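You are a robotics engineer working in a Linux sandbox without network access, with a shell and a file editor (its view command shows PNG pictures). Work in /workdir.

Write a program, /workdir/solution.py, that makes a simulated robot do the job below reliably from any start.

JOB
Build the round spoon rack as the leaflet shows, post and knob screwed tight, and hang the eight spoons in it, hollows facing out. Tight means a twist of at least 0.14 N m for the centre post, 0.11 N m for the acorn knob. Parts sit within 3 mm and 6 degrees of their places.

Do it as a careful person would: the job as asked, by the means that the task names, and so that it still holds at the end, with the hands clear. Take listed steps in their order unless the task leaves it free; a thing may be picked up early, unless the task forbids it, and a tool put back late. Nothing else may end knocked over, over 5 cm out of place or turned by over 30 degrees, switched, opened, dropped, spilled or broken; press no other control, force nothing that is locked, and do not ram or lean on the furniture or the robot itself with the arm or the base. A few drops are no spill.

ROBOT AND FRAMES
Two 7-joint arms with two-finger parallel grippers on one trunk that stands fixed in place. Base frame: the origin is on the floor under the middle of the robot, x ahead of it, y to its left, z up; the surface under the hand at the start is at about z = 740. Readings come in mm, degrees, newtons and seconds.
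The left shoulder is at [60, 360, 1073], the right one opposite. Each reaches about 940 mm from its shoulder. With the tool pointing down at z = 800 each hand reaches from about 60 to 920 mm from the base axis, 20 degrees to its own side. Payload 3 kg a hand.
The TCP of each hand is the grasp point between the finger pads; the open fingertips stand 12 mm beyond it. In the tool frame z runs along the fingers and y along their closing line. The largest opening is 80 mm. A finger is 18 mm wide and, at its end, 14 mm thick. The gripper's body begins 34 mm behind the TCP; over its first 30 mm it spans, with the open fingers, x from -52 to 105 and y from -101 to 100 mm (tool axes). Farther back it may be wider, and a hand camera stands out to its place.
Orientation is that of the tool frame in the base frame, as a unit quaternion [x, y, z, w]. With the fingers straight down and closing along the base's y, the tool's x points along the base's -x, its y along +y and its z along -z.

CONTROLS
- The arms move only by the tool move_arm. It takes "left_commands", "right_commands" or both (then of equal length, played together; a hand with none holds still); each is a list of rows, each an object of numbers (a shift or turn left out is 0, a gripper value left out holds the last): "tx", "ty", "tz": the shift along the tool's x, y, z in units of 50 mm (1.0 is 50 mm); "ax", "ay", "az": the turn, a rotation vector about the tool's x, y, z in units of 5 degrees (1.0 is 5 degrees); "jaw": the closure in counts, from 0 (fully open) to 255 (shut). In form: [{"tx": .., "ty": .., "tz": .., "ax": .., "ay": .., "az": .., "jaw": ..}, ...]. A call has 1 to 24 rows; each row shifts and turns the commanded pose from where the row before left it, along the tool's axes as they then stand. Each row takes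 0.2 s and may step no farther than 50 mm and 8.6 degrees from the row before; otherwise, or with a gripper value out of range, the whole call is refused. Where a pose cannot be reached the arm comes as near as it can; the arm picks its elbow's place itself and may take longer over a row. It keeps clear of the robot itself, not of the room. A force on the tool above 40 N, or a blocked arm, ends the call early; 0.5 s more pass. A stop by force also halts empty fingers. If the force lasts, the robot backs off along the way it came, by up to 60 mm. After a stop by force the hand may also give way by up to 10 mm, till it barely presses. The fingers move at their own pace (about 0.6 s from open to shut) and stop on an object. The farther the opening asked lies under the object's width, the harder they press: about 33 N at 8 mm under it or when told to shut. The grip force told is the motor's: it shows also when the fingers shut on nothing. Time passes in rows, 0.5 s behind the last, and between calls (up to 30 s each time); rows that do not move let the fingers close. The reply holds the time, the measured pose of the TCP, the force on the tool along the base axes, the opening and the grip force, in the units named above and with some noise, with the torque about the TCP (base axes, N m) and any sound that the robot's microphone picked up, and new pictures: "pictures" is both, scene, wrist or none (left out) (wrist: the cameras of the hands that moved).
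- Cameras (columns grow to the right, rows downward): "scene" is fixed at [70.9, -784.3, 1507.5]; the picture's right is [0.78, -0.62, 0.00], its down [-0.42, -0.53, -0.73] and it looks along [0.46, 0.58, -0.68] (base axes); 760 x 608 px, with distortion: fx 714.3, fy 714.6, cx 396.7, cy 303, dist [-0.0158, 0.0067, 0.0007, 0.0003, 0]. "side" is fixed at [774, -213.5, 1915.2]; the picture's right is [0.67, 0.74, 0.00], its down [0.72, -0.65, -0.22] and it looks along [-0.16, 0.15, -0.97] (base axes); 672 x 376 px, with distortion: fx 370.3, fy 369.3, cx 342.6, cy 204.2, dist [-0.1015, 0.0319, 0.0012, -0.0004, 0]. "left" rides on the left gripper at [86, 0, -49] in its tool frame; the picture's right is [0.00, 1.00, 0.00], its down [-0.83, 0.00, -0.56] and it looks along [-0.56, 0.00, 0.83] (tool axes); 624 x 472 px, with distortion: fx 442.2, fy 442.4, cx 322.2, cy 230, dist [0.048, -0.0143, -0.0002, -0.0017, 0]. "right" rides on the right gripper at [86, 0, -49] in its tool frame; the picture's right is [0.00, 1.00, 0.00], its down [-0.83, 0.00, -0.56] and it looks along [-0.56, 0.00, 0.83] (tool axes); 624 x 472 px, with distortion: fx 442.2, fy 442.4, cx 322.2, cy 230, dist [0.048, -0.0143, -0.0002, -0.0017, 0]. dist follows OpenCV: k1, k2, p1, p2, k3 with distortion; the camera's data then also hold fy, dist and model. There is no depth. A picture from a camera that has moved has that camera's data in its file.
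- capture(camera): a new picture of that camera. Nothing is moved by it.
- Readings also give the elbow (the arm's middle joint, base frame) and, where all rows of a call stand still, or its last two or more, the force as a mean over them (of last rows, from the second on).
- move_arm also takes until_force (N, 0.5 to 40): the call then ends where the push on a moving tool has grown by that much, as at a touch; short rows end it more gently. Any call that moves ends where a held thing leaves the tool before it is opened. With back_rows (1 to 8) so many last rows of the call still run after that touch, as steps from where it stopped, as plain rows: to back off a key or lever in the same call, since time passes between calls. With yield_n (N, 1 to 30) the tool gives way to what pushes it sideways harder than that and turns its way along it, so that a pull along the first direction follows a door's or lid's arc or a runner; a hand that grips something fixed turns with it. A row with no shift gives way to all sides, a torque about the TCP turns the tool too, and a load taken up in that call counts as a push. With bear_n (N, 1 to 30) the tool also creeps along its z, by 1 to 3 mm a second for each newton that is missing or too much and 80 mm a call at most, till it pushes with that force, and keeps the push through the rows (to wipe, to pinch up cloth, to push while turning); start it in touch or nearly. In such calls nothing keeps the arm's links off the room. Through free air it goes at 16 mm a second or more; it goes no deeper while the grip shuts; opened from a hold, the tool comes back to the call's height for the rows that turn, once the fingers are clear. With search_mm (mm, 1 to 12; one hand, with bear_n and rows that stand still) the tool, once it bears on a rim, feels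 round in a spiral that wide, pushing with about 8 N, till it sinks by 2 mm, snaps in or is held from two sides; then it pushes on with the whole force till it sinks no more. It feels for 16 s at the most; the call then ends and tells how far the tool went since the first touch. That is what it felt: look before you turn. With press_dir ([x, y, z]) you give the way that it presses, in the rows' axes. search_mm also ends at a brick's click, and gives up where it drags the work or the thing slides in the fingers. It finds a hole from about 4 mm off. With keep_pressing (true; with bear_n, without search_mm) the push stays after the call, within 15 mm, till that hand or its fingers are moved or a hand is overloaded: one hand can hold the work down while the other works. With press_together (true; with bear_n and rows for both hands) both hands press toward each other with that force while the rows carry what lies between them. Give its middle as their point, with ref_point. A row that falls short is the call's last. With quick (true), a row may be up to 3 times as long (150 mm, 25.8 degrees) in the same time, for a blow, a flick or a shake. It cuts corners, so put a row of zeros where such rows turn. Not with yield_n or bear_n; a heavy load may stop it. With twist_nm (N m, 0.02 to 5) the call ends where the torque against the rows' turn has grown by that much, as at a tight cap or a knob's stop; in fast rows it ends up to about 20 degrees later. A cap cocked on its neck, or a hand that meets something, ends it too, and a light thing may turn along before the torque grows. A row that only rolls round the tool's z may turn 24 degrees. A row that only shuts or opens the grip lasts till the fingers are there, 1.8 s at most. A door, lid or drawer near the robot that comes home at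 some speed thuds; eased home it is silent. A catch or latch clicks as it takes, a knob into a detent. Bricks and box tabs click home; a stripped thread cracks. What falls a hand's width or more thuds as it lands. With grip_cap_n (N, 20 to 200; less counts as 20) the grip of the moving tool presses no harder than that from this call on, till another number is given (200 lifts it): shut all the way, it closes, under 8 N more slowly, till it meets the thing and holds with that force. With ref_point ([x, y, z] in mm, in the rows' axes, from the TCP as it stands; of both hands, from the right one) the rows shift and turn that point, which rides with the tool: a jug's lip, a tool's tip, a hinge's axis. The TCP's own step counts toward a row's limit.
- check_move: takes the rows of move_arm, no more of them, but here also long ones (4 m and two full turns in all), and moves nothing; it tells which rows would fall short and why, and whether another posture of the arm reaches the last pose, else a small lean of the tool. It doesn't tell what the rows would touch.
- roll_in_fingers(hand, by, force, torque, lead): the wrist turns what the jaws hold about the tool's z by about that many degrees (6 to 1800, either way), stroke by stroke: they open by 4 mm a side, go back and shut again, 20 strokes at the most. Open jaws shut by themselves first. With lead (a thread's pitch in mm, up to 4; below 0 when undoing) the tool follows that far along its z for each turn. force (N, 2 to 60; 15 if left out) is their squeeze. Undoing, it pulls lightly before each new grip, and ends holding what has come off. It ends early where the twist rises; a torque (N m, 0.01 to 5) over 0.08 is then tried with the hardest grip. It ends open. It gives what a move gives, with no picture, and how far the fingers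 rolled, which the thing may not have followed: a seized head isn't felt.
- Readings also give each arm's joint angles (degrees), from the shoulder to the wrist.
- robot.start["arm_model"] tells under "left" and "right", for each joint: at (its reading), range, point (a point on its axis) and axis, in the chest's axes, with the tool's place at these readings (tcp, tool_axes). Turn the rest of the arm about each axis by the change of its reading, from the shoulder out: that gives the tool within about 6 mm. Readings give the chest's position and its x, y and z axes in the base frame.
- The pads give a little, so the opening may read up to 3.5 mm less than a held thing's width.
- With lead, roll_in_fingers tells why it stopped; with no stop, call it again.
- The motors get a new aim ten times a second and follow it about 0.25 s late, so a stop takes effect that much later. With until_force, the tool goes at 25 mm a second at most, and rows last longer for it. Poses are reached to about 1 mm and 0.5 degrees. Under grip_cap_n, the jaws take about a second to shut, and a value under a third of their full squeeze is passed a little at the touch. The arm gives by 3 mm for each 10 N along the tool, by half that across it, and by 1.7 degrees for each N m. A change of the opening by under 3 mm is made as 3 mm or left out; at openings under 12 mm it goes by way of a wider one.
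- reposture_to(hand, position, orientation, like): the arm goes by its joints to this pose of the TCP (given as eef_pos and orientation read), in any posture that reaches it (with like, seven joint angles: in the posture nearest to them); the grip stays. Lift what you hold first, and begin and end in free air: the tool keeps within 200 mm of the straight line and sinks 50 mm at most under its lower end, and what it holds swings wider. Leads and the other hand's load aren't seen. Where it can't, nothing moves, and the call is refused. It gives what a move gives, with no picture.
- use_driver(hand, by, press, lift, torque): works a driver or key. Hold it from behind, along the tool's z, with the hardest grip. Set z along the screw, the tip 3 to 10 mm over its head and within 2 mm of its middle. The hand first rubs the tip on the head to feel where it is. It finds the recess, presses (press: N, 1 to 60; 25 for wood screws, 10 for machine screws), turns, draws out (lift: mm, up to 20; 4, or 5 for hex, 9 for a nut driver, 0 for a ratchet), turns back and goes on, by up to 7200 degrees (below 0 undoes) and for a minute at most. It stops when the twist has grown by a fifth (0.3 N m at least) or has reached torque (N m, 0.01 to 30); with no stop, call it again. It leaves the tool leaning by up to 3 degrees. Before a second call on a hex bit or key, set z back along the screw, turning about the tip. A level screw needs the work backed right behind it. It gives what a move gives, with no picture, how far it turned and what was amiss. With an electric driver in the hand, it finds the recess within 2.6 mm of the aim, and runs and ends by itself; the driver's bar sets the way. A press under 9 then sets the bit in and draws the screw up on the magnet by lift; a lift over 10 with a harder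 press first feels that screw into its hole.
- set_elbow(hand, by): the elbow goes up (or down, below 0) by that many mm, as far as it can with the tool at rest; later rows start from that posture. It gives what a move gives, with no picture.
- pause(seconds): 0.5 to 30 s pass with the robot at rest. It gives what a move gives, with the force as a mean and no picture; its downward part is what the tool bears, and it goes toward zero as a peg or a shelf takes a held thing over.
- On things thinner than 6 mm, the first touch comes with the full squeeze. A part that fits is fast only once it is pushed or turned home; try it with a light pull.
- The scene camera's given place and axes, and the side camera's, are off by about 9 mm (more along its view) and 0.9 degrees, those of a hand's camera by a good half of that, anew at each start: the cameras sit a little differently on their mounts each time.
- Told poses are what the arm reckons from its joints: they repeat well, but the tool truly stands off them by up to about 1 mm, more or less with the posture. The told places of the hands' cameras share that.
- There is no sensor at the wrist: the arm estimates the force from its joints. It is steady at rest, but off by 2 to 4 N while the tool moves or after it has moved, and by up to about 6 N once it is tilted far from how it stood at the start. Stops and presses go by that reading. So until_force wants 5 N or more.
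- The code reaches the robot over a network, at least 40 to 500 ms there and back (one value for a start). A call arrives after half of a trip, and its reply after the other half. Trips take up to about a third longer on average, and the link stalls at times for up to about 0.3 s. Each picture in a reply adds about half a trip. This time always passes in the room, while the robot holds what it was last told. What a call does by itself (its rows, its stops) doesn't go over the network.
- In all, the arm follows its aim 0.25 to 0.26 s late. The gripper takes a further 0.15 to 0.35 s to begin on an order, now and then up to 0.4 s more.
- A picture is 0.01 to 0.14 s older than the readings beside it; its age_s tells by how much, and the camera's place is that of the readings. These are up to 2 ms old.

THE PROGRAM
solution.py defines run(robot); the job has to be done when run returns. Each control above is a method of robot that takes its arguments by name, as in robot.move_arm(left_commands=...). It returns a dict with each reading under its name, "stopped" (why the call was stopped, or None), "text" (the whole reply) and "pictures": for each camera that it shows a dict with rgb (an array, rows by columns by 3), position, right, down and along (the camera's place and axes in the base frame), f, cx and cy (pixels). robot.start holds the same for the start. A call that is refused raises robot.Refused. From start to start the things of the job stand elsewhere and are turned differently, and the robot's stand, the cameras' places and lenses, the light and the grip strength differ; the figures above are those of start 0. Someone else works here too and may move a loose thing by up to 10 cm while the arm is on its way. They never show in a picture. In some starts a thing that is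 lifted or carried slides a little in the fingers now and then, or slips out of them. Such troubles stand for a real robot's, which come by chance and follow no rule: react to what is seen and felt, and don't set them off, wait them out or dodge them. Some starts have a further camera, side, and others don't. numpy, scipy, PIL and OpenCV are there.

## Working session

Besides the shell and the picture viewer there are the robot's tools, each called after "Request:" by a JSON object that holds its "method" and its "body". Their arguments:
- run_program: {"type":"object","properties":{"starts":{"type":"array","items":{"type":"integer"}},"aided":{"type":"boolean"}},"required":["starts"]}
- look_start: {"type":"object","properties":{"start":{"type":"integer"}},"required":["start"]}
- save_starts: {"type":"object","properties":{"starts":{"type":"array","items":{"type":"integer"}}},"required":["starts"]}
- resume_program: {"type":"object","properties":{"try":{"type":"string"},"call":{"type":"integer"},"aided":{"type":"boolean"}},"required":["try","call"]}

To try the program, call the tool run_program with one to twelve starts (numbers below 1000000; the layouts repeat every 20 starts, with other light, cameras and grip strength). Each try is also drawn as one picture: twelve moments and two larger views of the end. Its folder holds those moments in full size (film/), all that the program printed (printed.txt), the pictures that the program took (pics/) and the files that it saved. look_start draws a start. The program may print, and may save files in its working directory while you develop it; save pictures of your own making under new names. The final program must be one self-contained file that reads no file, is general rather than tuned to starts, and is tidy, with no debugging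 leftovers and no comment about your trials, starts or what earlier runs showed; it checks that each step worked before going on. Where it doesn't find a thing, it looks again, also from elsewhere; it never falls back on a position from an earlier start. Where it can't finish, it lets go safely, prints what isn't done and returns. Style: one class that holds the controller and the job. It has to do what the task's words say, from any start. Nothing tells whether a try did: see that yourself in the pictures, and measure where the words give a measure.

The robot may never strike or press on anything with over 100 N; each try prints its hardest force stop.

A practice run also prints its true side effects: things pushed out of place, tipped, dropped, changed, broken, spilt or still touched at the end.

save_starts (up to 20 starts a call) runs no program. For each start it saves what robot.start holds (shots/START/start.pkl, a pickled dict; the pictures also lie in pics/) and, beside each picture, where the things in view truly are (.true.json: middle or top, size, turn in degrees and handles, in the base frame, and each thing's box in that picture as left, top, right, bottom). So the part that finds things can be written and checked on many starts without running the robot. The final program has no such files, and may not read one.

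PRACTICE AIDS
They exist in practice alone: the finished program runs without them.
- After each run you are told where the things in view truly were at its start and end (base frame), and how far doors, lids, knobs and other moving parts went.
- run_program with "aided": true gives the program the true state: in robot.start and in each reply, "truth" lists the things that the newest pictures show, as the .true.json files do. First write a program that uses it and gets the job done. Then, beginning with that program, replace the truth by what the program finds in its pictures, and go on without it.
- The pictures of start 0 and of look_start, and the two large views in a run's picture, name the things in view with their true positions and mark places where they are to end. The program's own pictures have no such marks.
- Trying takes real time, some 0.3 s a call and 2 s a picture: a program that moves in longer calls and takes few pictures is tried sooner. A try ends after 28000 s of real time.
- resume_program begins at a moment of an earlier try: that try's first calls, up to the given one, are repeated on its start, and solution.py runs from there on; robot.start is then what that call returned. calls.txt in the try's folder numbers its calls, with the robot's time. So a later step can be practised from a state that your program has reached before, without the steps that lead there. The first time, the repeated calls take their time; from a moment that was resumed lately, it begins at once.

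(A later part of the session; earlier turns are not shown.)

Request:
{"method": "run_program", "body": {"starts": [0]}}

```text
start 0: the program crashed; ended at 99 s after 60 calls; force stops 0; side effects: rack post is still touched; picture: runs/024_start0/film.png
truly, at the start (base frame, mm): spoon rack foot middle [692.0, -95.0, 819.0], turned 74.0 degrees; large spoon wheel middle [703.0, -312.0, 753.0], turned -96.0 degrees; small crown wheel middle [563.0, -565.0, 751.0], turned 16.0 degrees; boxwood spindle middle [498.0, -210.0, 784.0], turned -99.0 degrees; boxwood spindle middle [491.0, -252.0, 784.0], turned -99.0 degrees; boxwood spindle middle [484.0, -293.0, 784.0], turned -99.0 degrees; boxwood spindle middle [478.0, -335.0, 784.0], turned -99.0 degrees; boxwood spindle middle [541.0, -218.0, 784.0], turned -99.0 degrees; boxwood spindle middle [535.0, -259.0, 784.0], turned -99.0 degrees; boxwood spindle middle [528.0, -300.0, 784.0], turned -99.0 degrees; boxwood spindle middle [521.0, -342.0, 784.0], turned -99.0 degrees; boxwood spoon middle [529.0, 280.0, 756.0], turned -81.0 degrees; boxwood spoon middle [538.0, 223.0, 756.0], turned -81.0 degrees; boxwood spoon middle [547.0, 165.0, 756.0], turned -81.0 degrees; boxwood spoon middle [555.0, 108.0, 756.0], turned -81.0 degrees; boxwood spoon middle [853.0, 296.0, 756.0], turned -127.0 degrees
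truly, at the end (base frame, mm): spoon rack foot middle [692.0, -95.0, 819.0], turned 74.0 degrees; large spoon wheel middle [703.0, -312.0, 753.0], turned -96.0 degrees; small crown wheel middle [563.0, -565.0, 751.0], turned 16.0 degrees; boxwood spindle middle [498.0, -210.0, 784.0], turned -99.0 degrees; boxwood spindle middle [491.0, -252.0, 784.0], turned -99.0 degrees; boxwood spindle middle [484.0, -293.0, 784.0], turned -99.0 degrees; boxwood spindle middle [478.0, -335.0, 784.0], turned -99.0 degrees; boxwood spindle middle [541.0, -218.0, 784.0], turned -99.0 degrees; boxwood spindle middle [535.0, -259.0, 784.0], turned -99.0 degrees; boxwood spindle middle [528.0, -300.0, 784.0], turned -99.0 degrees; boxwood spindle middle [521.0, -342.0, 784.0], turned -99.0 degrees; boxwood spoon middle [529.0, 280.0, 756.0], turned -81.0 degrees; boxwood spoon middle [538.0, 223.0, 756.0], turned -81.0 degrees; boxwood spoon middle [547.0, 165.0, 756.0], turned -81.0 degrees; boxwood spoon middle [555.0, 108.0, 756.0], turned -81.0 degrees; boxwood spoon middle [853.0, 296.0, 756.0], turned -127.0 degrees
Traceback (most recent call last):
  File "solution.py", line 1352, in run
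    b.attempt(b.survey); b.attempt(b.upend,POST); b.attempt(b.upend,KNOB); b.attempt(b.mount_wheel); b.attempt(b.screw_on,POST,POST_HEIGHT)
                         ~~~~~~~~~^^^^^^^^^^^^^^
  File "solution.py", line 1331, in g
    try: out = f(*a, **k)
               ~^^^^^^^^^
  File "solution.py", line 1282, in attempt
    return step(*arguments)
  File "solution.py", line 1331, in g
    try: out = f(*a, **k)
               ~^^^^^^^^^
  File "solution.py", line 1178, in upend
    self.fetch(shape)
    ~~~~~~~~~~^^^^^^^
  File "solution.py", line 1331, in g
    try: out = f(*a, **k)
               ~^^^^^^^^^
  File "solution.py", line 1173, in fetch
    self.hand_over()
    ~~~~~~~~~~~~~~^^
  File "solution.py", line 1331, in g
    try: out = f(*a, **k)
               ~^^^^^^^^^
  File "solution.py", line 1143, in hand_over
    point, axes = options[self.reach(RIGHT, options)][1][1]
                          ~~~~~~~~~~^^^^^^^^^^^^^^^^
  File "solution.py", line 751, in reach
    raise OutOfReach(f"the {hand} hand finds no way to {np.round(options[0][1][-1][0])}")
<run_path>.OutOfReach: the right hand finds no way to [480.  -1. 950.]
```

```bash
cd /workdir && ls src && wc -l src/*.py && cat src/00_head.py src/10_geom.py
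```

```text
00_head.py
10_geom.py
15_parts.py
20_vision.py
30_motion.py
40_look.py
50_hands.py
60_job.py
x1.py
x2.py
x3.py
x_common.py
x_dev.py
x_survey.py
   23 src/00_head.py
  149 src/10_geom.py
   88 src/15_parts.py
  319 src/20_vision.py
  241 src/30_motion.py
  150 src/40_look.py
  209 src/50_hands.py
  103 src/60_job.py
    8 src/x1.py
   27 src/x2.py
    3 src/x3.py
   23 src/x_common.py
   67 src/x_dev.py
   17 src/x_survey.py
 1427 total
"""Builds the round spoon rack with two arms and hangs its eight spoons."""
from itertools import product
from types import SimpleNamespace as Record

import cv2
import numpy as np
from scipy import ndimage
from scipy.spatial import cKDTree
from scipy.spatial.distance import cdist
from scipy.spatial.transform import Rotation

# Lengths are in mm, angles in degrees, forces in N. A pose is a pair: position, matrix of axes.
X, Y, Z = np.eye(3)
LEFT, RIGHT = HANDS = "left", "right"
OTHER = {LEFT: RIGHT, RIGHT: LEFT}
TABLE = 740.0
WORKSPACE, EXTENT = np.array([580.0, -100.0, TABLE]), (380, 680)

# The hand camera in the tool frame, and the lean of the tool at which it looks straight down.
LENS = np.array([86.0, 0.0, -49.0])
PLUMB = 34.2
JOINT_COST = np.array([3, 3, 2, 2, 1, 1, 0.5])
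LOAD_PLAY = [2, 0.7, 1.5, 1, 3, 2]


# ---------------------------------------------------------------- geometry and the arms

def turn(axis, degrees):
    return Rotation.from_rotvec(np.multiply.outer(degrees, axis), degrees=True).as_matrix()


def unit(vector):
    return vector / np.linalg.norm(vector, axis=-1, keepdims=True)


def length(vector):
    return np.linalg.norm(vector, axis=-1)


def toward(heading):
    return turn(Z, heading)[..., 0]


def heading_of(vector):
    return np.degrees(np.arctan2(vector[..., 1], vector[..., 0]))


def wrapped(angle, period=360.0):
    return (angle + period / 2) % period - period / 2


def ring(radius, count, first=0.0):
    return radius * toward(first + np.arange(count) * 360.0 / count)


def placed(points, pose):
    return points @ pose[1].T + pose[0]


def chained(frame, pose):
    return placed(pose[0], frame), frame[1] @ pose[1]


def relative(frame, pose):
    return (pose[0] - frame[0]) @ frame[1], frame[1].T @ pose[1]


def tilt_of(axes):
    return np.degrees(np.arccos(np.clip(axes[2, 2], -1, 1)))


def facing(heading, lean=0.0):
    """Tool axes with the fingers down and the camera looking toward the heading.

    A lean of PLUMB points the camera straight down, one of -90 the fingers along the heading.
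    """
    return turn(Z, heading) @ turn(Y, lean) @ np.diag([-1.0, 1.0, -1.0])


def viewpoint(target, distance, heading, lean):
    """The tool pose at which the hand camera has the target in the middle of its picture."""
    axes = facing(heading, lean)
    return target - axes @ (LENS + distance * turn(Y, -PLUMB) @ Z), axes


def read_arm(start, hand):
    """The arm's joints in the base frame, with balls (link, centre, radius) that cover it."""
    model = start["arm_model"][hand]
    chest, frame = np.array(start["chest position"]), np.array(start["chest axes"])
    point, axis = np.array(model["point"]) @ frame + chest, unit(np.array(model["axis"]) @ frame)
    tcp = np.array(model["tcp"]) @ frame + chest
    tool = Rotation.from_matrix((np.array(model["tool_axes"]) @ frame).T).as_matrix()
    fore = axis[4] * np.sign(axis[4] @ (point[4] - point[3]))
    balls = [(2, point[1] + share * (point[2] - point[1]), 70) for share in (0.5, 0.75, 1)]
    balls += [(4, point[4] - back * fore, 62) for back in (384, 320, 260, 200)]
    for side in (-1, 1):
        balls.append((2, point[3] + side * 45 * axis[3], 65))
        balls += [(4, point[4] - back * fore + side * out * axis[5], radius)
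                  for back, out, radius in ((150, 45, 55), (80, 72, 50), (0, 72, 58))]
    balls.append((5, point[4], 55))
    balls += [(5, tcp - back * tool[:, 2], 50) for back in (190, 240)]
    across = np.linspace(-82, 82, 9)
    hand_balls = [(0, y, -55, 22) for y in across] + [(x, y, -78, 22) for x in (-10, 10) for y in across]
    hand_balls += [(0, 0, -130, 48), (0, -62, -128, 32), (0, 62, -128, 32), (-36, 0, -58, 22), (-36, 0, -80, 22),
                   (93, 0, -59, 21), (68, 0, -80, 12), (46, 0, -97, 12)]
    balls += [(6, tcp + tool @ ball[:3], ball[3]) for ball in hand_balls]
    link, centre, radius = map(np.array, zip(*balls))
    low, high = np.array(model["range"]).T
    return Record(at=np.array(model["at"]), low=low, high=high, point=point, axis=axis, tcp=tcp, tool=tool,
                  link=link, centre=centre, radius=radius)


def link_moves(arm, postures):
    """How each of the seven links is turned and shifted in each posture, against the model."""
    axes, shift, moves = np.eye(3), np.zeros(3), []
    for joint in range(7):
        step = turn(arm.axis[joint], postures[:, joint] - arm.at[joint])
        shift = shift + (axes @ (arm.point[joint] - step @ arm.point[joint])[..., None])[..., 0]
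        axes = axes @ step
        moves.append((axes, shift))
    return (np.stack(part, 1) for part in zip(*moves))


def tool_poses(arm, postures):
    axes, shift = link_moves(arm, postures)
    return axes[:, 6] @ arm.tcp + shift[:, 6], axes[:, 6] @ arm.tool


def body_balls(arm, postures, extra=()):
    """Centres (posture, ball, xyz) and radii of the arm's balls and of more in the tool frame."""
    extra = np.reshape(extra, (-1, 4))
    link = np.r_[arm.link, np.full(len(extra), 6)]
    centre = np.r_[arm.centre, arm.tcp + extra[:, :3] @ arm.tool.T]
    axes, shift = link_moves(arm, postures)
    return (axes[:, link] @ centre[..., None])[..., 0] + shift[:, link], np.r_[arm.radius, extra[:, 3]]


def solve_postures(arm, positions, orientations, postures, steps, ease=0.0):
    """Damped least squares from the given postures; ease draws the joints off their limits."""
    middle, half = (arm.low + arm.high) / 2, (arm.high - arm.low) / 2
    for step in range(steps + 1):
        axes, shift = link_moves(arm, postures)
        tcp = axes[:, 6] @ arm.tcp + shift[:, 6]
        twist = Rotation.from_matrix(orientations @ (axes[:, 6] @ arm.tool).swapaxes(1, 2)).as_rotvec()
        error = np.c_[(positions - tcp) / 300, twist]
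        if step == steps:
            return postures, 300 * length(error)
        joints = (axes @ arm.axis[..., None])[..., 0]
        levers = tcp[:, None] - (axes @ arm.point[..., None])[..., 0] - shift
        gain = np.concatenate([np.cross(joints, levers) / 300, joints], 2)
        inverse = gain @ np.linalg.inv(gain.swapaxes(1, 2) @ gain + 1e-3 * np.eye(6))
        change = inverse @ error[..., None]
        if ease and step < steps - 6:
            used = (postures - middle) / half
            wish = -ease * (3 * used ** 7 + 0.15 * used * [1, 0, 1, 0, 1, 0, 0])[..., None]
            change += wish - inverse @ (gain.swapaxes(1, 2) @ wish)
        change *= np.minimum(1, 0.4 / (np.abs(change).max(1, keepdims=True) + 1e-9))
        postures = np.clip(postures + np.degrees(change[..., 0]), arm.low, arm.high)


def box(centre, half, axes=np.eye(3), rounding=0.0):
    return Record(centre=np.array(centre, float), half=np.array(half, float), axes=axes, rounding=rounding)


def drum(place, radius, bottom, top):
    return box([place[0], place[1], (bottom + top) / 2], [0, 0, (top - bottom) / 2], rounding=radius)


def distance_to(solid, points):
    beyond = np.abs((points - solid.centre) @ solid.axes) - solid.half
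    around = length(np.maximum(beyond[..., :2], 0)) - solid.rounding
    return np.hypot(np.maximum(around, 0), np.maximum(beyond[..., 2], 0))
```

```bash
cd /workdir && cat src/15_parts.py src/20_vision.py
```

```text
# ---------------------------------------------------------------- the parts, each with z along its axis

def turned(*profile):
    """Convex pieces of a turned part from (height, radius) pairs."""
    rings = [ring(radius, 48 if radius > 20 else 24) + height * Z for height, radius in profile]
    return [np.r_[low, high] for low, high in zip(rings, rings[1:])]


def brick(xs, ys, zs):
    return np.array(list(product(xs, ys, zs)), float)


def standing(headings=(0,)):
    return [(TABLE, turn(Z, heading)) for heading in headings]


def lying(height, step, dip=0.0, roll=0.0):
    return [(TABLE + height, turn(Z, heading) @ turn(Y, 90 + dip) @ turn(Z, roll)) for heading in range(0, 360, step)]


def part(name, pieces, shade, rests, bulk=(), count=1, marks=(), mark=None, upper=None, lower=None, step=1):
    """A kind of part.

    rests are the ways in which it may lie on the table, and bulk the cylinders (from, to, radius) that
    cover it. marks are small spots of another hue; mark gives the way the hue differs and their radius.
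    upper and lower tell where (place on its axis, width) it is held when upright and when lying.
    It fits its place again after each turn by step.
    """
    points = np.concatenate(pieces)
    spread = length(points[:, :2])
    return Record(name=name, pieces=pieces, shade=shade, rests=rests, bulk=bulk, count=count,
                  marks=np.reshape(marks, (-1, 3)), mark=mark, upper=upper, lower=lower, step=step,
                  middle=np.average(points, 0, spread ** 2), radius=spread.max(), height=points[:, 2].max())


TRAY = TABLE + 17.5
NAIL, DIAMOND = (-1, 2.2), (1, 2.1)
HALF_SPINDLE = [(0, 2.5), (1.5, 3.5), (10, 3.5), (10, 6.5), (13, 6.5), (17, 4.8), (28, 6.2), (33, 5), (36, 6.5)]
BOWL = np.concatenate([ring(1, 32) @ np.array([[0, 18, 0], [0, 0, 27.5], [0, 0, 0]]) * size + [depth, 0, 128.5]
                       for depth, size in ((3, 1), (0, 0.96), (-4, 0.78), (-7, 0.4))])

FOOT = part("foot", turned((0, 65), (7, 65), (14, 50), (26, 21), (36, 11), (68, 17.5), (98, 10), (111, 9), (120, 21),
                           (125, 21), (125, 3.7), (157, 3.7), (159, 2.5)),
            "solid", [standing()], [(0, 30, 65), (30, 159, 22)])
WHEEL = part("wheel", turned((0, 96), (12, 96)), "red", [standing()], [(0, 12, 98), (12, 26, 18)],
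             marks=np.r_[ring(32, 16), ring(66, 16), ring(82, 8, 22.5)] + 12 * Z, mark=NAIL, upper=(26, 36))
CROWN = part("crown", turned((0, 61), (10, 61)), "red", [standing()], [(0, 10, 63), (10, 22, 18)],
             marks=ring(32, 16) + 10 * Z, mark=NAIL, upper=(23.8, 36), step=45)
POST = part("post", turned((0, 14), (10, 14), (15, 10.8), (21, 13), (27, 10.8), (32, 14), (42, 14),
                           (42, 3.7), (69, 3.7), (72, 2.2)),
            "wood", [lying(14, 10), standing()], [(0, 72, 14)], upper=(43, 28), lower=(6, 28))
KNOB = part("knob", turned((0, 14), (14, 14), (17.5, 8.5), (23, 11.3), (27, 12), (31, 10.3), (40, 2)),
            "wood", [lying(16, 15, dip=8), standing()], [(0, 40, 14)], upper=(16, 28), lower=(3, 28))
SPINDLE = part("spindle", turned(*HALF_SPINDLE, *[(76 - z, r) for z, r in HALF_SPINDLE[::-1]]),
               "pale", [lying(6.5, 6)[:30]], [(0, 76, 6.5)], 8, upper=(66, 13), lower=(18, 13))
# A spoon's origin is the end of its handle, and its hollow faces along x.
SPOON = part("spoon", [brick((-2.7, 2.7), (-5.4, 5.4), (0.8, 102)), brick((-4.2, 4.2), (-8.8, 8.8), (92, 97)), BOWL],
             "pale", [lying(TRAY - TABLE, 5, roll=180)], [(0, 100, 7), (105, 156, 18)], 8,
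             [(3, 0, z) for z in (26, 38, 50, 62)], DIAMOND, upper=(133.5, 36), lower=(70, 11), step=360)
BLOCK = part("block", [brick((-82, 82), (-40, 40), (0, 16))], "wood", [standing(range(0, 180, 6))], [(0, 16, 45)])
LEAFLET_EDGE = part("leaflet", [brick((0, 40), (-213, 213), (0, 1))], "solid", [standing(range(-40, 41, 3))])

KINDS = WHEEL, CROWN, FOOT, BLOCK, SPOON, POST, KNOB, SPINDLE

BLOCK_HOLES = brick((-63, -21, 21, 63), (-22, 22), (6,))
# Places in the frame of the wheel on its foot.
WHEEL_HEIGHT, STUD_LENGTH = 125.0, 34.0
HOLES = ring(50, 8, 22.5) + 12 * Z
SLOTS = [(spoke + 12 * Z, turn(Z, heading_of(spoke))) for spoke in ring(82, 8)]
POST_HEIGHT, CROWN_HEIGHT, KNOB_HEIGHT = 26.0, 68.0, 90.0
TENON, HANDLE, THREAD, PITCH = 10.0, 92.0, 8.0, 2.0


def solids_of(shape, pose):
    return [box(placed((low + high) / 2 * Z, pose), [45 * (shape is BLOCK), 0, (high - low) / 2], pose[1], radius)
            for low, high, radius in shape.bulk]


def balls_of(shape, pose):
    return [(*placed(spoke + z * Z, pose), min(radius, 18)) for low, high, radius in shape.bulk
            for z in np.linspace(low + 6, high - 6, 1 + int((high - low) / 18))
            for spoke in (ring(radius - 18, 16) if radius > 18 else np.zeros((1, 3)))]


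def is_upright(pose):
    return pose[1][2, 2] > 0.8


# ---------------------------------------------------------------- pictures

def ramp(value, low, high):
    return np.clip((value - low) / (high - low), 0, 1)


def table_colour(pictures):
    """The colour of the table top: the bluest large area of the pictures."""
    colours = np.concatenate([cv2.blur(p["rgb"], (5, 5))[::6, ::6].reshape(-1, 3) for p in pictures]) + 4.0
    blueness = colours[:, 2] / colours[:, 0]
    return np.median(colours[blueness > np.percentile(blueness, 60)], 0)


def place_camera(picture, mount):
    """The camera of a picture; mount (shift and turn in its own axes) corrects the told place."""
    axes = Rotation.from_matrix(np.array([picture["right"], picture["down"], picture["along"]]).T).as_matrix()
    matrix = np.array([[picture["f"], 0, picture["cx"]], [0, picture["fy"], picture["cy"]], [0, 0, 1]])
    return Record(picture=picture, matrix=matrix, dist=np.array(picture["dist"], float),
                  position=picture["position"] + axes @ mount[:3], axes=axes @ turn(mount[3:], 1))


def read_view(picture, mount, table):
    """A camera with its picture's colours, taken against the table's, down to the fingertips."""
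    view = place_camera(picture, mount)
    told = place_camera(picture, np.zeros(6))
    tool = told.axes @ np.array([Y, -X, Z]) @ turn(Y, PLUMB)
    rows = int(project(view, told.position + tool @ ([9, 0, 12] - LENS))[1]) - 6
    colour = ((cv2.GaussianBlur(picture["rgb"].astype(np.float32), (0, 0), 0.8) + 4) / table)[:rows]
    bare = colour[..., 0] < 1.17 * colour[..., 2]
    if bare.mean() > 0.15:
        colour /= np.median(colour[bare][::7], 0)
    red, green, blue = np.log(colour).transpose(2, 0, 1)
    wood, hue = ramp(red - blue, 0.5, 0.7), red - 2 * green + blue
    view.colour = colour.astype(np.float32)
    view.shades = {name: shade.astype(np.float32) for name, shade in dict(
        wood=wood, red=wood * ramp(hue, 0.02, 0.1), pale=wood * ramp(hue, 0.15, 0.05) * ramp(red, -0.15, 0.15),
        table=ramp(red - blue, 0.3, 0.15), solid=ramp(red - blue, 0.15, 0.3)).items()}
    return view


def project(view, points):
    local = (points - view.position) @ view.axes
    x, y = np.moveaxis(local[..., :2] / np.maximum(local[..., 2:], 1), -1, 0)
    k1, k2, p1, p2, _ = view.dist
    r2 = np.minimum(x * x + y * y, 2)
    swell = 1 + k1 * r2 + k2 * r2 * r2
    bent = np.stack([x * swell + 2 * p1 * x * y + p2 * (r2 + 2 * x * x),
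                     y * swell + 2 * p2 * x * y + p1 * (r2 + 2 * y * y)], -1)
    return bent * np.diag(view.matrix)[:2] + view.matrix[:2, 2]


def on_level(view, pixels, height):
    """Where the rays through pixels meet a level plane."""
    if not len(pixels):
        return np.zeros((0, 3))
    flat = cv2.undistortPoints(np.array(pixels, float).reshape(-1, 1, 2), view.matrix, view.dist)[:, 0]
    rays = np.c_[flat, np.ones(len(flat))] @ view.axes.T
    return view.position + rays * ((height - view.position[2]) / rays[:, 2:])


def pixels_per_mm(view, points):
    return view.matrix[0, 0] / np.maximum((points - view.position) @ view.axes[:, 2], 30)


def in_sight(view, pixels, margin=3):
    return np.all((pixels >= margin) & (pixels < np.array(view.colour.shape[1::-1]) - margin), -1)


def sample(image, pixels):
    grid = np.float32(pixels).reshape(len(pixels), -1, 2)
    values = cv2.remap(image, grid, None, cv2.INTER_LINEAR, borderMode=cv2.BORDER_REPLICATE)
    return values.reshape(pixels.shape[:-1] + image.shape[2:])


def disc(radius):
    return cv2.getStructuringElement(cv2.MORPH_ELLIPSE, (2 * int(radius) + 1,) * 2)


# ---------------------------------------------------------------- finding parts

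def level_maps(views, height, middle, reach, cell):
    """The shades as on a level plane, each cell from the view that sees it most steeply."""
    steps = [np.arange(-extent, extent + cell, cell) for extent in np.broadcast_to(reach, 2)]
    places = np.stack(np.broadcast_arrays(middle[0] + steps[0][:, None], middle[1] + steps[1], height), -1)
    slant = np.full(places.shape[:2], 1.5)
    maps = {name: np.zeros(slant.shape, np.float32) for name in views[0].shades}
    for view in views:
        pixels = project(view, places)
        own = length((places - view.position)[..., :2]) / abs(view.position[2] - height)
        better = in_sight(view, pixels) & (own < slant)
        slant[better] = own[better]
        for name, shade in view.shades.items():
            maps[name][better] = sample(shade, pixels)[better]
    return places, maps


def candidates(shape, views, rests, middle, reach):
    """Poses around the middle in which the part's shadow from above matches the views, best first."""
    cell = 2.0 if shape.radius < 20 else 3.0
    level = placed(shape.middle, (rests[0][0] * Z, rests[0][1]))[2]
    size = int(max(length(((piece - shape.middle) @ rests[0][1].T)[:, :2]).max() for piece in shape.pieces) / cell) + 6
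    places, maps = level_maps(views, level, middle, np.add(reach, size * cell), cell)
    own = maps[shape.shade]
    around = maps["table"] + 0.6 * np.maximum(maps["wood"] - own, 0)
    places, found = places[size:-size, size:-size], []
    best, chosen = np.zeros(places.shape[:2]), np.zeros(places.shape[:2], int)
    for number, (_, axes) in enumerate(rests):
        inside = np.zeros((2 * size + 1,) * 2, np.uint8)
        for piece in shape.pieces:
            corners = np.int32(16 * (((piece - shape.middle) @ axes.T)[:, 1::-1] / cell + size))
            cv2.fillConvexPoly(inside, cv2.convexHull(corners), 1, shift=4)
        band = cv2.dilate(inside, disc(3)) - inside
        inside -= cv2.erode(inside, disc(8))
        score = sum(cv2.matchTemplate(shade, np.float32(mask / mask.sum()), cv2.TM_CCORR)
                    for shade, mask in ((own, inside), (around, band))) - 1
        chosen[score > best] = number
        best = np.maximum(best, score)
    while best.max() > 0.25 and len(found) < shape.count + 6:
        peak = np.unravel_index(best.argmax(), best.shape)
        axes = rests[chosen[peak]][1]
        found.append((places[peak] - axes @ shape.middle, axes))
        best[length(places - places[peak]) < min(2 * shape.radius, 100) + 4] = 0
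    return found


def spots(view, mark, scale):
    """Pixels of the spots that look like a mark at so many pixels a mm."""
    sign, radius = mark[0], mark[1] * scale
    colour = cv2.GaussianBlur(view.colour, (0, 0), max(0.4, radius / 5))
    hue = sign * (colour @ np.float32([1, -2, 1])) / cv2.GaussianBlur(colour.mean(2), (0, 0), 2 * radius)
    lift = cv2.morphologyEx(hue, cv2.MORPH_TOPHAT, disc(1.7 * radius + 1))
    peak = cv2.dilate(lift, disc(2 * radius))
    mask = ndimage.binary_fill_holes((lift > 0.45 * peak) & (peak > 0.2))
    _, _, stats, centres = cv2.connectedComponentsWithStats(np.uint8(mask))
    wide, high, area = stats[:, 2:].T
    fitting = (area > 0.6 * radius ** 2) & (area < 9 * radius ** 2) & (area > 0.42 * wide * high)
    return centres[fitting & in_sight(view, centres, 1.3 * radius)]


def nail_pattern(shape, view, height, near, within):
    """The level pose of a wheel that most of the nails in a view agree on, or None."""
    top = np.r_[near[:2], height + shape.marks[0, 2]]
    seen = on_level(view, spots(view, shape.mark, pixels_per_mm(view, top)), top[2])[:, :2]
    best = 5, None
    for heading in np.arange(0, 45, 1.5):
        votes = (seen[:, None] - (shape.marks @ turn(Z, heading).T)[:, :2]).reshape(-1, 2)
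        votes = votes[length(votes - near[:2]) < within]
        if len(votes):
            backing = cKDTree(votes).query_ball_point(votes, 2.2, return_length=True)
            if backing.max() > best[0]:
                best = backing.max(), (np.r_[votes[backing.argmax()], height], turn(Z, heading))
    return best[1]


def mark_ties(shape, pose, view, gate):
    """Marks of the part, and the pixels of spots within the gate (mm) of where they should show."""
    points = placed(shape.marks, pose)
    pixels, scale = project(view, points), pixels_per_mm(view, points)
    shown = in_sight(view, pixels, 4)
    seen = spots(view, shape.mark, np.median(scale[shown])) if shown.any() else []
    if not len(seen):
        return np.zeros((0, 3)), np.zeros((0, 2))
    gaps = cdist(pixels, seen)
    tied = shown & (gaps.min(1) < gate * scale + 0.5) & (gaps.argmin(0)[gaps.argmin(1)] == np.arange(len(pixels)))
    return shape.marks[tied], seen[gaps.argmin(1)[tied]]


def outline(shape, pose, view):
    """Points of the part that lie on its outline in a view, with their pixels and outward normals."""
    found, walls = [], []
    for piece in shape.pieces:
        pixels = project(view, placed(piece, pose))
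        order = cv2.convexHull(np.float32(pixels), returnPoints=False)[:, 0]
        sides = np.roll(pixels[order], -1, 0) - pixels[order]
        normals = sides[:, ::-1] * [1, -1] / (length(sides)[:, None] + 1e-9)
        walls.append((normals, (normals * pixels[order]).sum(1)))
        ends = np.r_[0, np.cumsum(length(sides))]
        side, share = np.divmod(np.interp(np.arange(1, min(ends[-1], 6000), 3), ends, np.arange(len(ends))), 1)
        side, share = side.astype(int), share[:, None]
        found.append(np.c_[piece[order[side]] * (1 - share) + piece[np.roll(order, -1)[side]] * share, normals[side]])
    points, normals = np.hsplit(np.concatenate(found), [3])
    pixels = project(view, placed(points, pose))
    keep = in_sight(view, pixels, 5)
    for wall, offset in walls:
        keep &= ((pixels + normals) @ wall.T > offset).any(1)
    return points[keep], pixels[keep], normals[keep]


def edge_ties(shape, pose, view, gate):
    """Outline points with their normals and the pixel of the part's edge within the gate (mm) of each."""
    points, pixels, normals = outline(shape, pose, view)
    if not len(points):
        return points, normals, pixels, np.zeros(0)
    reach = max(2.5, gate * np.median(pixels_per_mm(view, placed(points, pose))))
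    steps = np.arange(-reach - 2, reach + 2.1, 0.5)
    across = pixels[:, None] + normals[:, None] * steps[:, None]
    colour, shade = sample(view.colour, across), sample(view.shades[shape.shade], across)
    change = (colour[:, 5:-3] - colour[:, 3:-5]) / colour.mean((1, 2), keepdims=True)
    change = length(change - 0.7 * change.mean(2, keepdims=True))
    likely = change * (0.2 + shade[:, :-8]) * (1.2 - shade[:, 8:]) / (1 + (steps[4:-4] / reach) ** 2)
    best = steps[4:-4][likely.argmax(1)]
    weight = (change * (np.abs(steps[4:-4] - best[:, None]) < 1.6)) ** 2 + 1e-12
    offset = (weight * steps[4:-4]).sum(1) / weight.sum(1)
    return points, normals, pixels + normals * offset[:, None], ramp(likely.max(1), 0.01, 0.05)


def adjust(misses, change, scale, trust=1.0):
    """Robust least squares for unknowns that are each expected within about 1 of zero."""
    for _ in range(4):
        miss = misses(change)
        gain = (np.array([misses(change + step) for step in 1e-3 * np.eye(len(change))]) - miss) * 1e3
        weighed = gain * trust / (1 + (miss / scale) ** 2)
        change = change - np.linalg.solve(weighed @ gain.T + 0.2 * np.eye(len(change)), weighed @ miss + 0.2 * change)
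    return change


def nudged(pose, change, frame):
    """The pose after a shift along the frame's axes and a turn about them."""
    swing = turn(frame[1] @ change[3:], 1)
    return frame[0] + frame[1] @ change[:3] + swing @ (pose[0] - frame[0]), swing @ pose[1]


def fit(shape, pose, views, play, frame=None, gate=4.0):
    """Moves a pose till the part's marks and outline lie on those in the views.

    play tells how far it may be off, as shifts and turns in the frame. Gives the pose, the number
    of marks that were met and the share of the outline that was.
    """
    def misses(change):
        at = nudged(pose, change * play, frame)
        return np.concatenate(
            [(project(view, placed(points, at)) - pixels).ravel() for view, points, pixels in marks] +
            [((project(view, placed(points, at)) - pixels) * normals).sum(1)
             for view, points, normals, pixels, _ in lines])

    frame, change = frame or (placed(shape.middle, pose), np.eye(3)), np.zeros(6)
    for width in (gate, gate / 2, min(gate / 2, 1.5), 1.0):
        now = nudged(pose, change * play, frame)
        marks = [(view, *mark_ties(shape, now, view, width)) for view in views]
        lines = [(view, *edge_ties(shape, now, view, width)) for view in views if shape.mark is not NAIL]
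        count = 2 * sum(len(tie[1]) for tie in marks)
        sure = np.concatenate([line[4] for line in lines] + [[]])
        scale = np.mean([pixels_per_mm(view, placed(shape.middle, now)) for view in views])
        trust = np.r_[np.ones(count), sure * 25 * len(views) / (len(sure) + 50)]
        change = adjust(misses, change, 0.5 + 0.25 * width * scale, trust)
    miss = np.abs(misses(change))
    return Record(pose=nudged(pose, change * play, frame), marks=(length(miss[:count].reshape(-1, 2)) < 2).sum(),
                  outline=(sure * (miss[count:] < 0.8 + 0.3 * scale)).sum() / (len(sure) + 5))


def convincing(shape, match):
    return match.marks >= 6 if shape.mark is NAIL else match.outline > 0.5


def hole_darkness(shape, pose, view):
    """How much less red a wheel is at the places of its holes than between them."""
    spokes = ring(50, 16, 22.5)[:, None] + ring(1.5, 6) + shape.marks[0, 2] * Z
    red = sample(view.colour[..., 0], project(view, placed(spokes, pose))).mean(1)
    return 1 - np.median(red[::2]) / np.median(red[1::2])


def match_on_table(shape, pose, view, slack=0.0):
    """Fits a part that rests on the table near a pose; slack is how far the camera may be off."""
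    if shape.mark is NAIL:
        pose = nail_pattern(shape, view, pose[0][2], pose[0], 25) or pose
        matches = [fit(shape, (pose[0], pose[1] @ turn(Z, half)), [view], [3, 3, slack, 0, 0, 3]) for half in (0, 22.5)]
        return max(matches, key=lambda match: match.marks + 3 * hole_darkness(shape, match.pose, view))
    if shape is not SPOON:
        return fit(shape, pose, [view], [6, 6, slack, 0, 0, 10 * (shape is BLOCK or not is_upright(pose))], gate=6)
    matches = [fit(shape, (pose[0], pose[1] @ turn(Z, roll)), [view], [6, 6, 8, 2, 2, 5], gate=5) for roll in (0, 180)]
    match = max(matches, key=lambda match: match.marks + match.outline + 0.3 * (match.pose[1][2, 0] < 0))
    place, axes = placed(70 * Z, match.pose), match.pose[1]
    if slack or abs(place[2] - TRAY) > 6 or axes[2, 0] < 0.99 or abs(axes[2, 2]) > 0.06:
        return match
    axes = turn(Z, heading_of(axes[:, 2])) @ SPOON.rests[0][0][1]
    place = on_level(view, project(view, place), TRAY)[0]
    return fit(shape, (place - 70 * axes[:, 2], axes), [view], [3, 3, 0, 0, 0, 2], gate=2)


def best_view(views, point):
    return min(views, key=lambda view: length(project(view, point) - np.divide(view.colour.shape[1::-1], 2)))


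def recognise(shape, poses, views, slack=0.0):
    """Of guessed poses on the table, those that the views bear out, made exact, best first."""
    matches = [match_on_table(shape, pose, best_view(views, placed(shape.middle, pose)), slack) for pose in poses]
    found = []
    for match in sorted(matches, key=lambda match: -match.marks - match.outline):
        gaps = [length(placed(shape.middle, match.pose) - placed(shape.middle, other)) for other in found]
        if convincing(shape, match) and min(gaps, default=np.inf) > 1.6 * shape.radius:
            found.append(match.pose)
    return found


def alike(shape, pose, other):
    """A wheel's pose turned by whole steps till it is most like the other."""
    steps = np.round(heading_of((pose[1].T @ other[1])[:, 0]) / 45) if shape.mark is NAIL else 0
    return pose[0], pose[1] @ turn(Z, 45 * steps)


def calibrate(shape, poses, sightings, play):
    """The camera's mount from pictures of marks. A sighting is a view and the poses as they seem in it."""
    ties = [(view.picture, number, *mark_ties(shape, pose, view, 1.5))
            for view, seeming in sightings for number, pose in enumerate(seeming) if pose]
    plays = np.array([[5, 5, 12, 1, 1, 1]] + [play] * len(poses))

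    def misses(change):
        mount, *nudges = change.reshape(-1, 6) * plays
        moved = [nudged(pose, nudge, (placed(shape.middle, pose), np.eye(3))) for pose, nudge in zip(poses, nudges)]
        return np.concatenate([(project(place_camera(picture, mount), placed(points, moved[number])) - pixels).ravel()
                               for picture, number, points, pixels in ties] + [[0]])

    change = np.zeros(plays.size)
    for scale in (30, 4, 1):
        change = adjust(misses, change, scale)
    miss = np.abs(misses(change))
    return Record(mount=change[:6] * plays[0], met=(miss < 1.5).sum() // 2, share=(miss < 1.5).mean())
```

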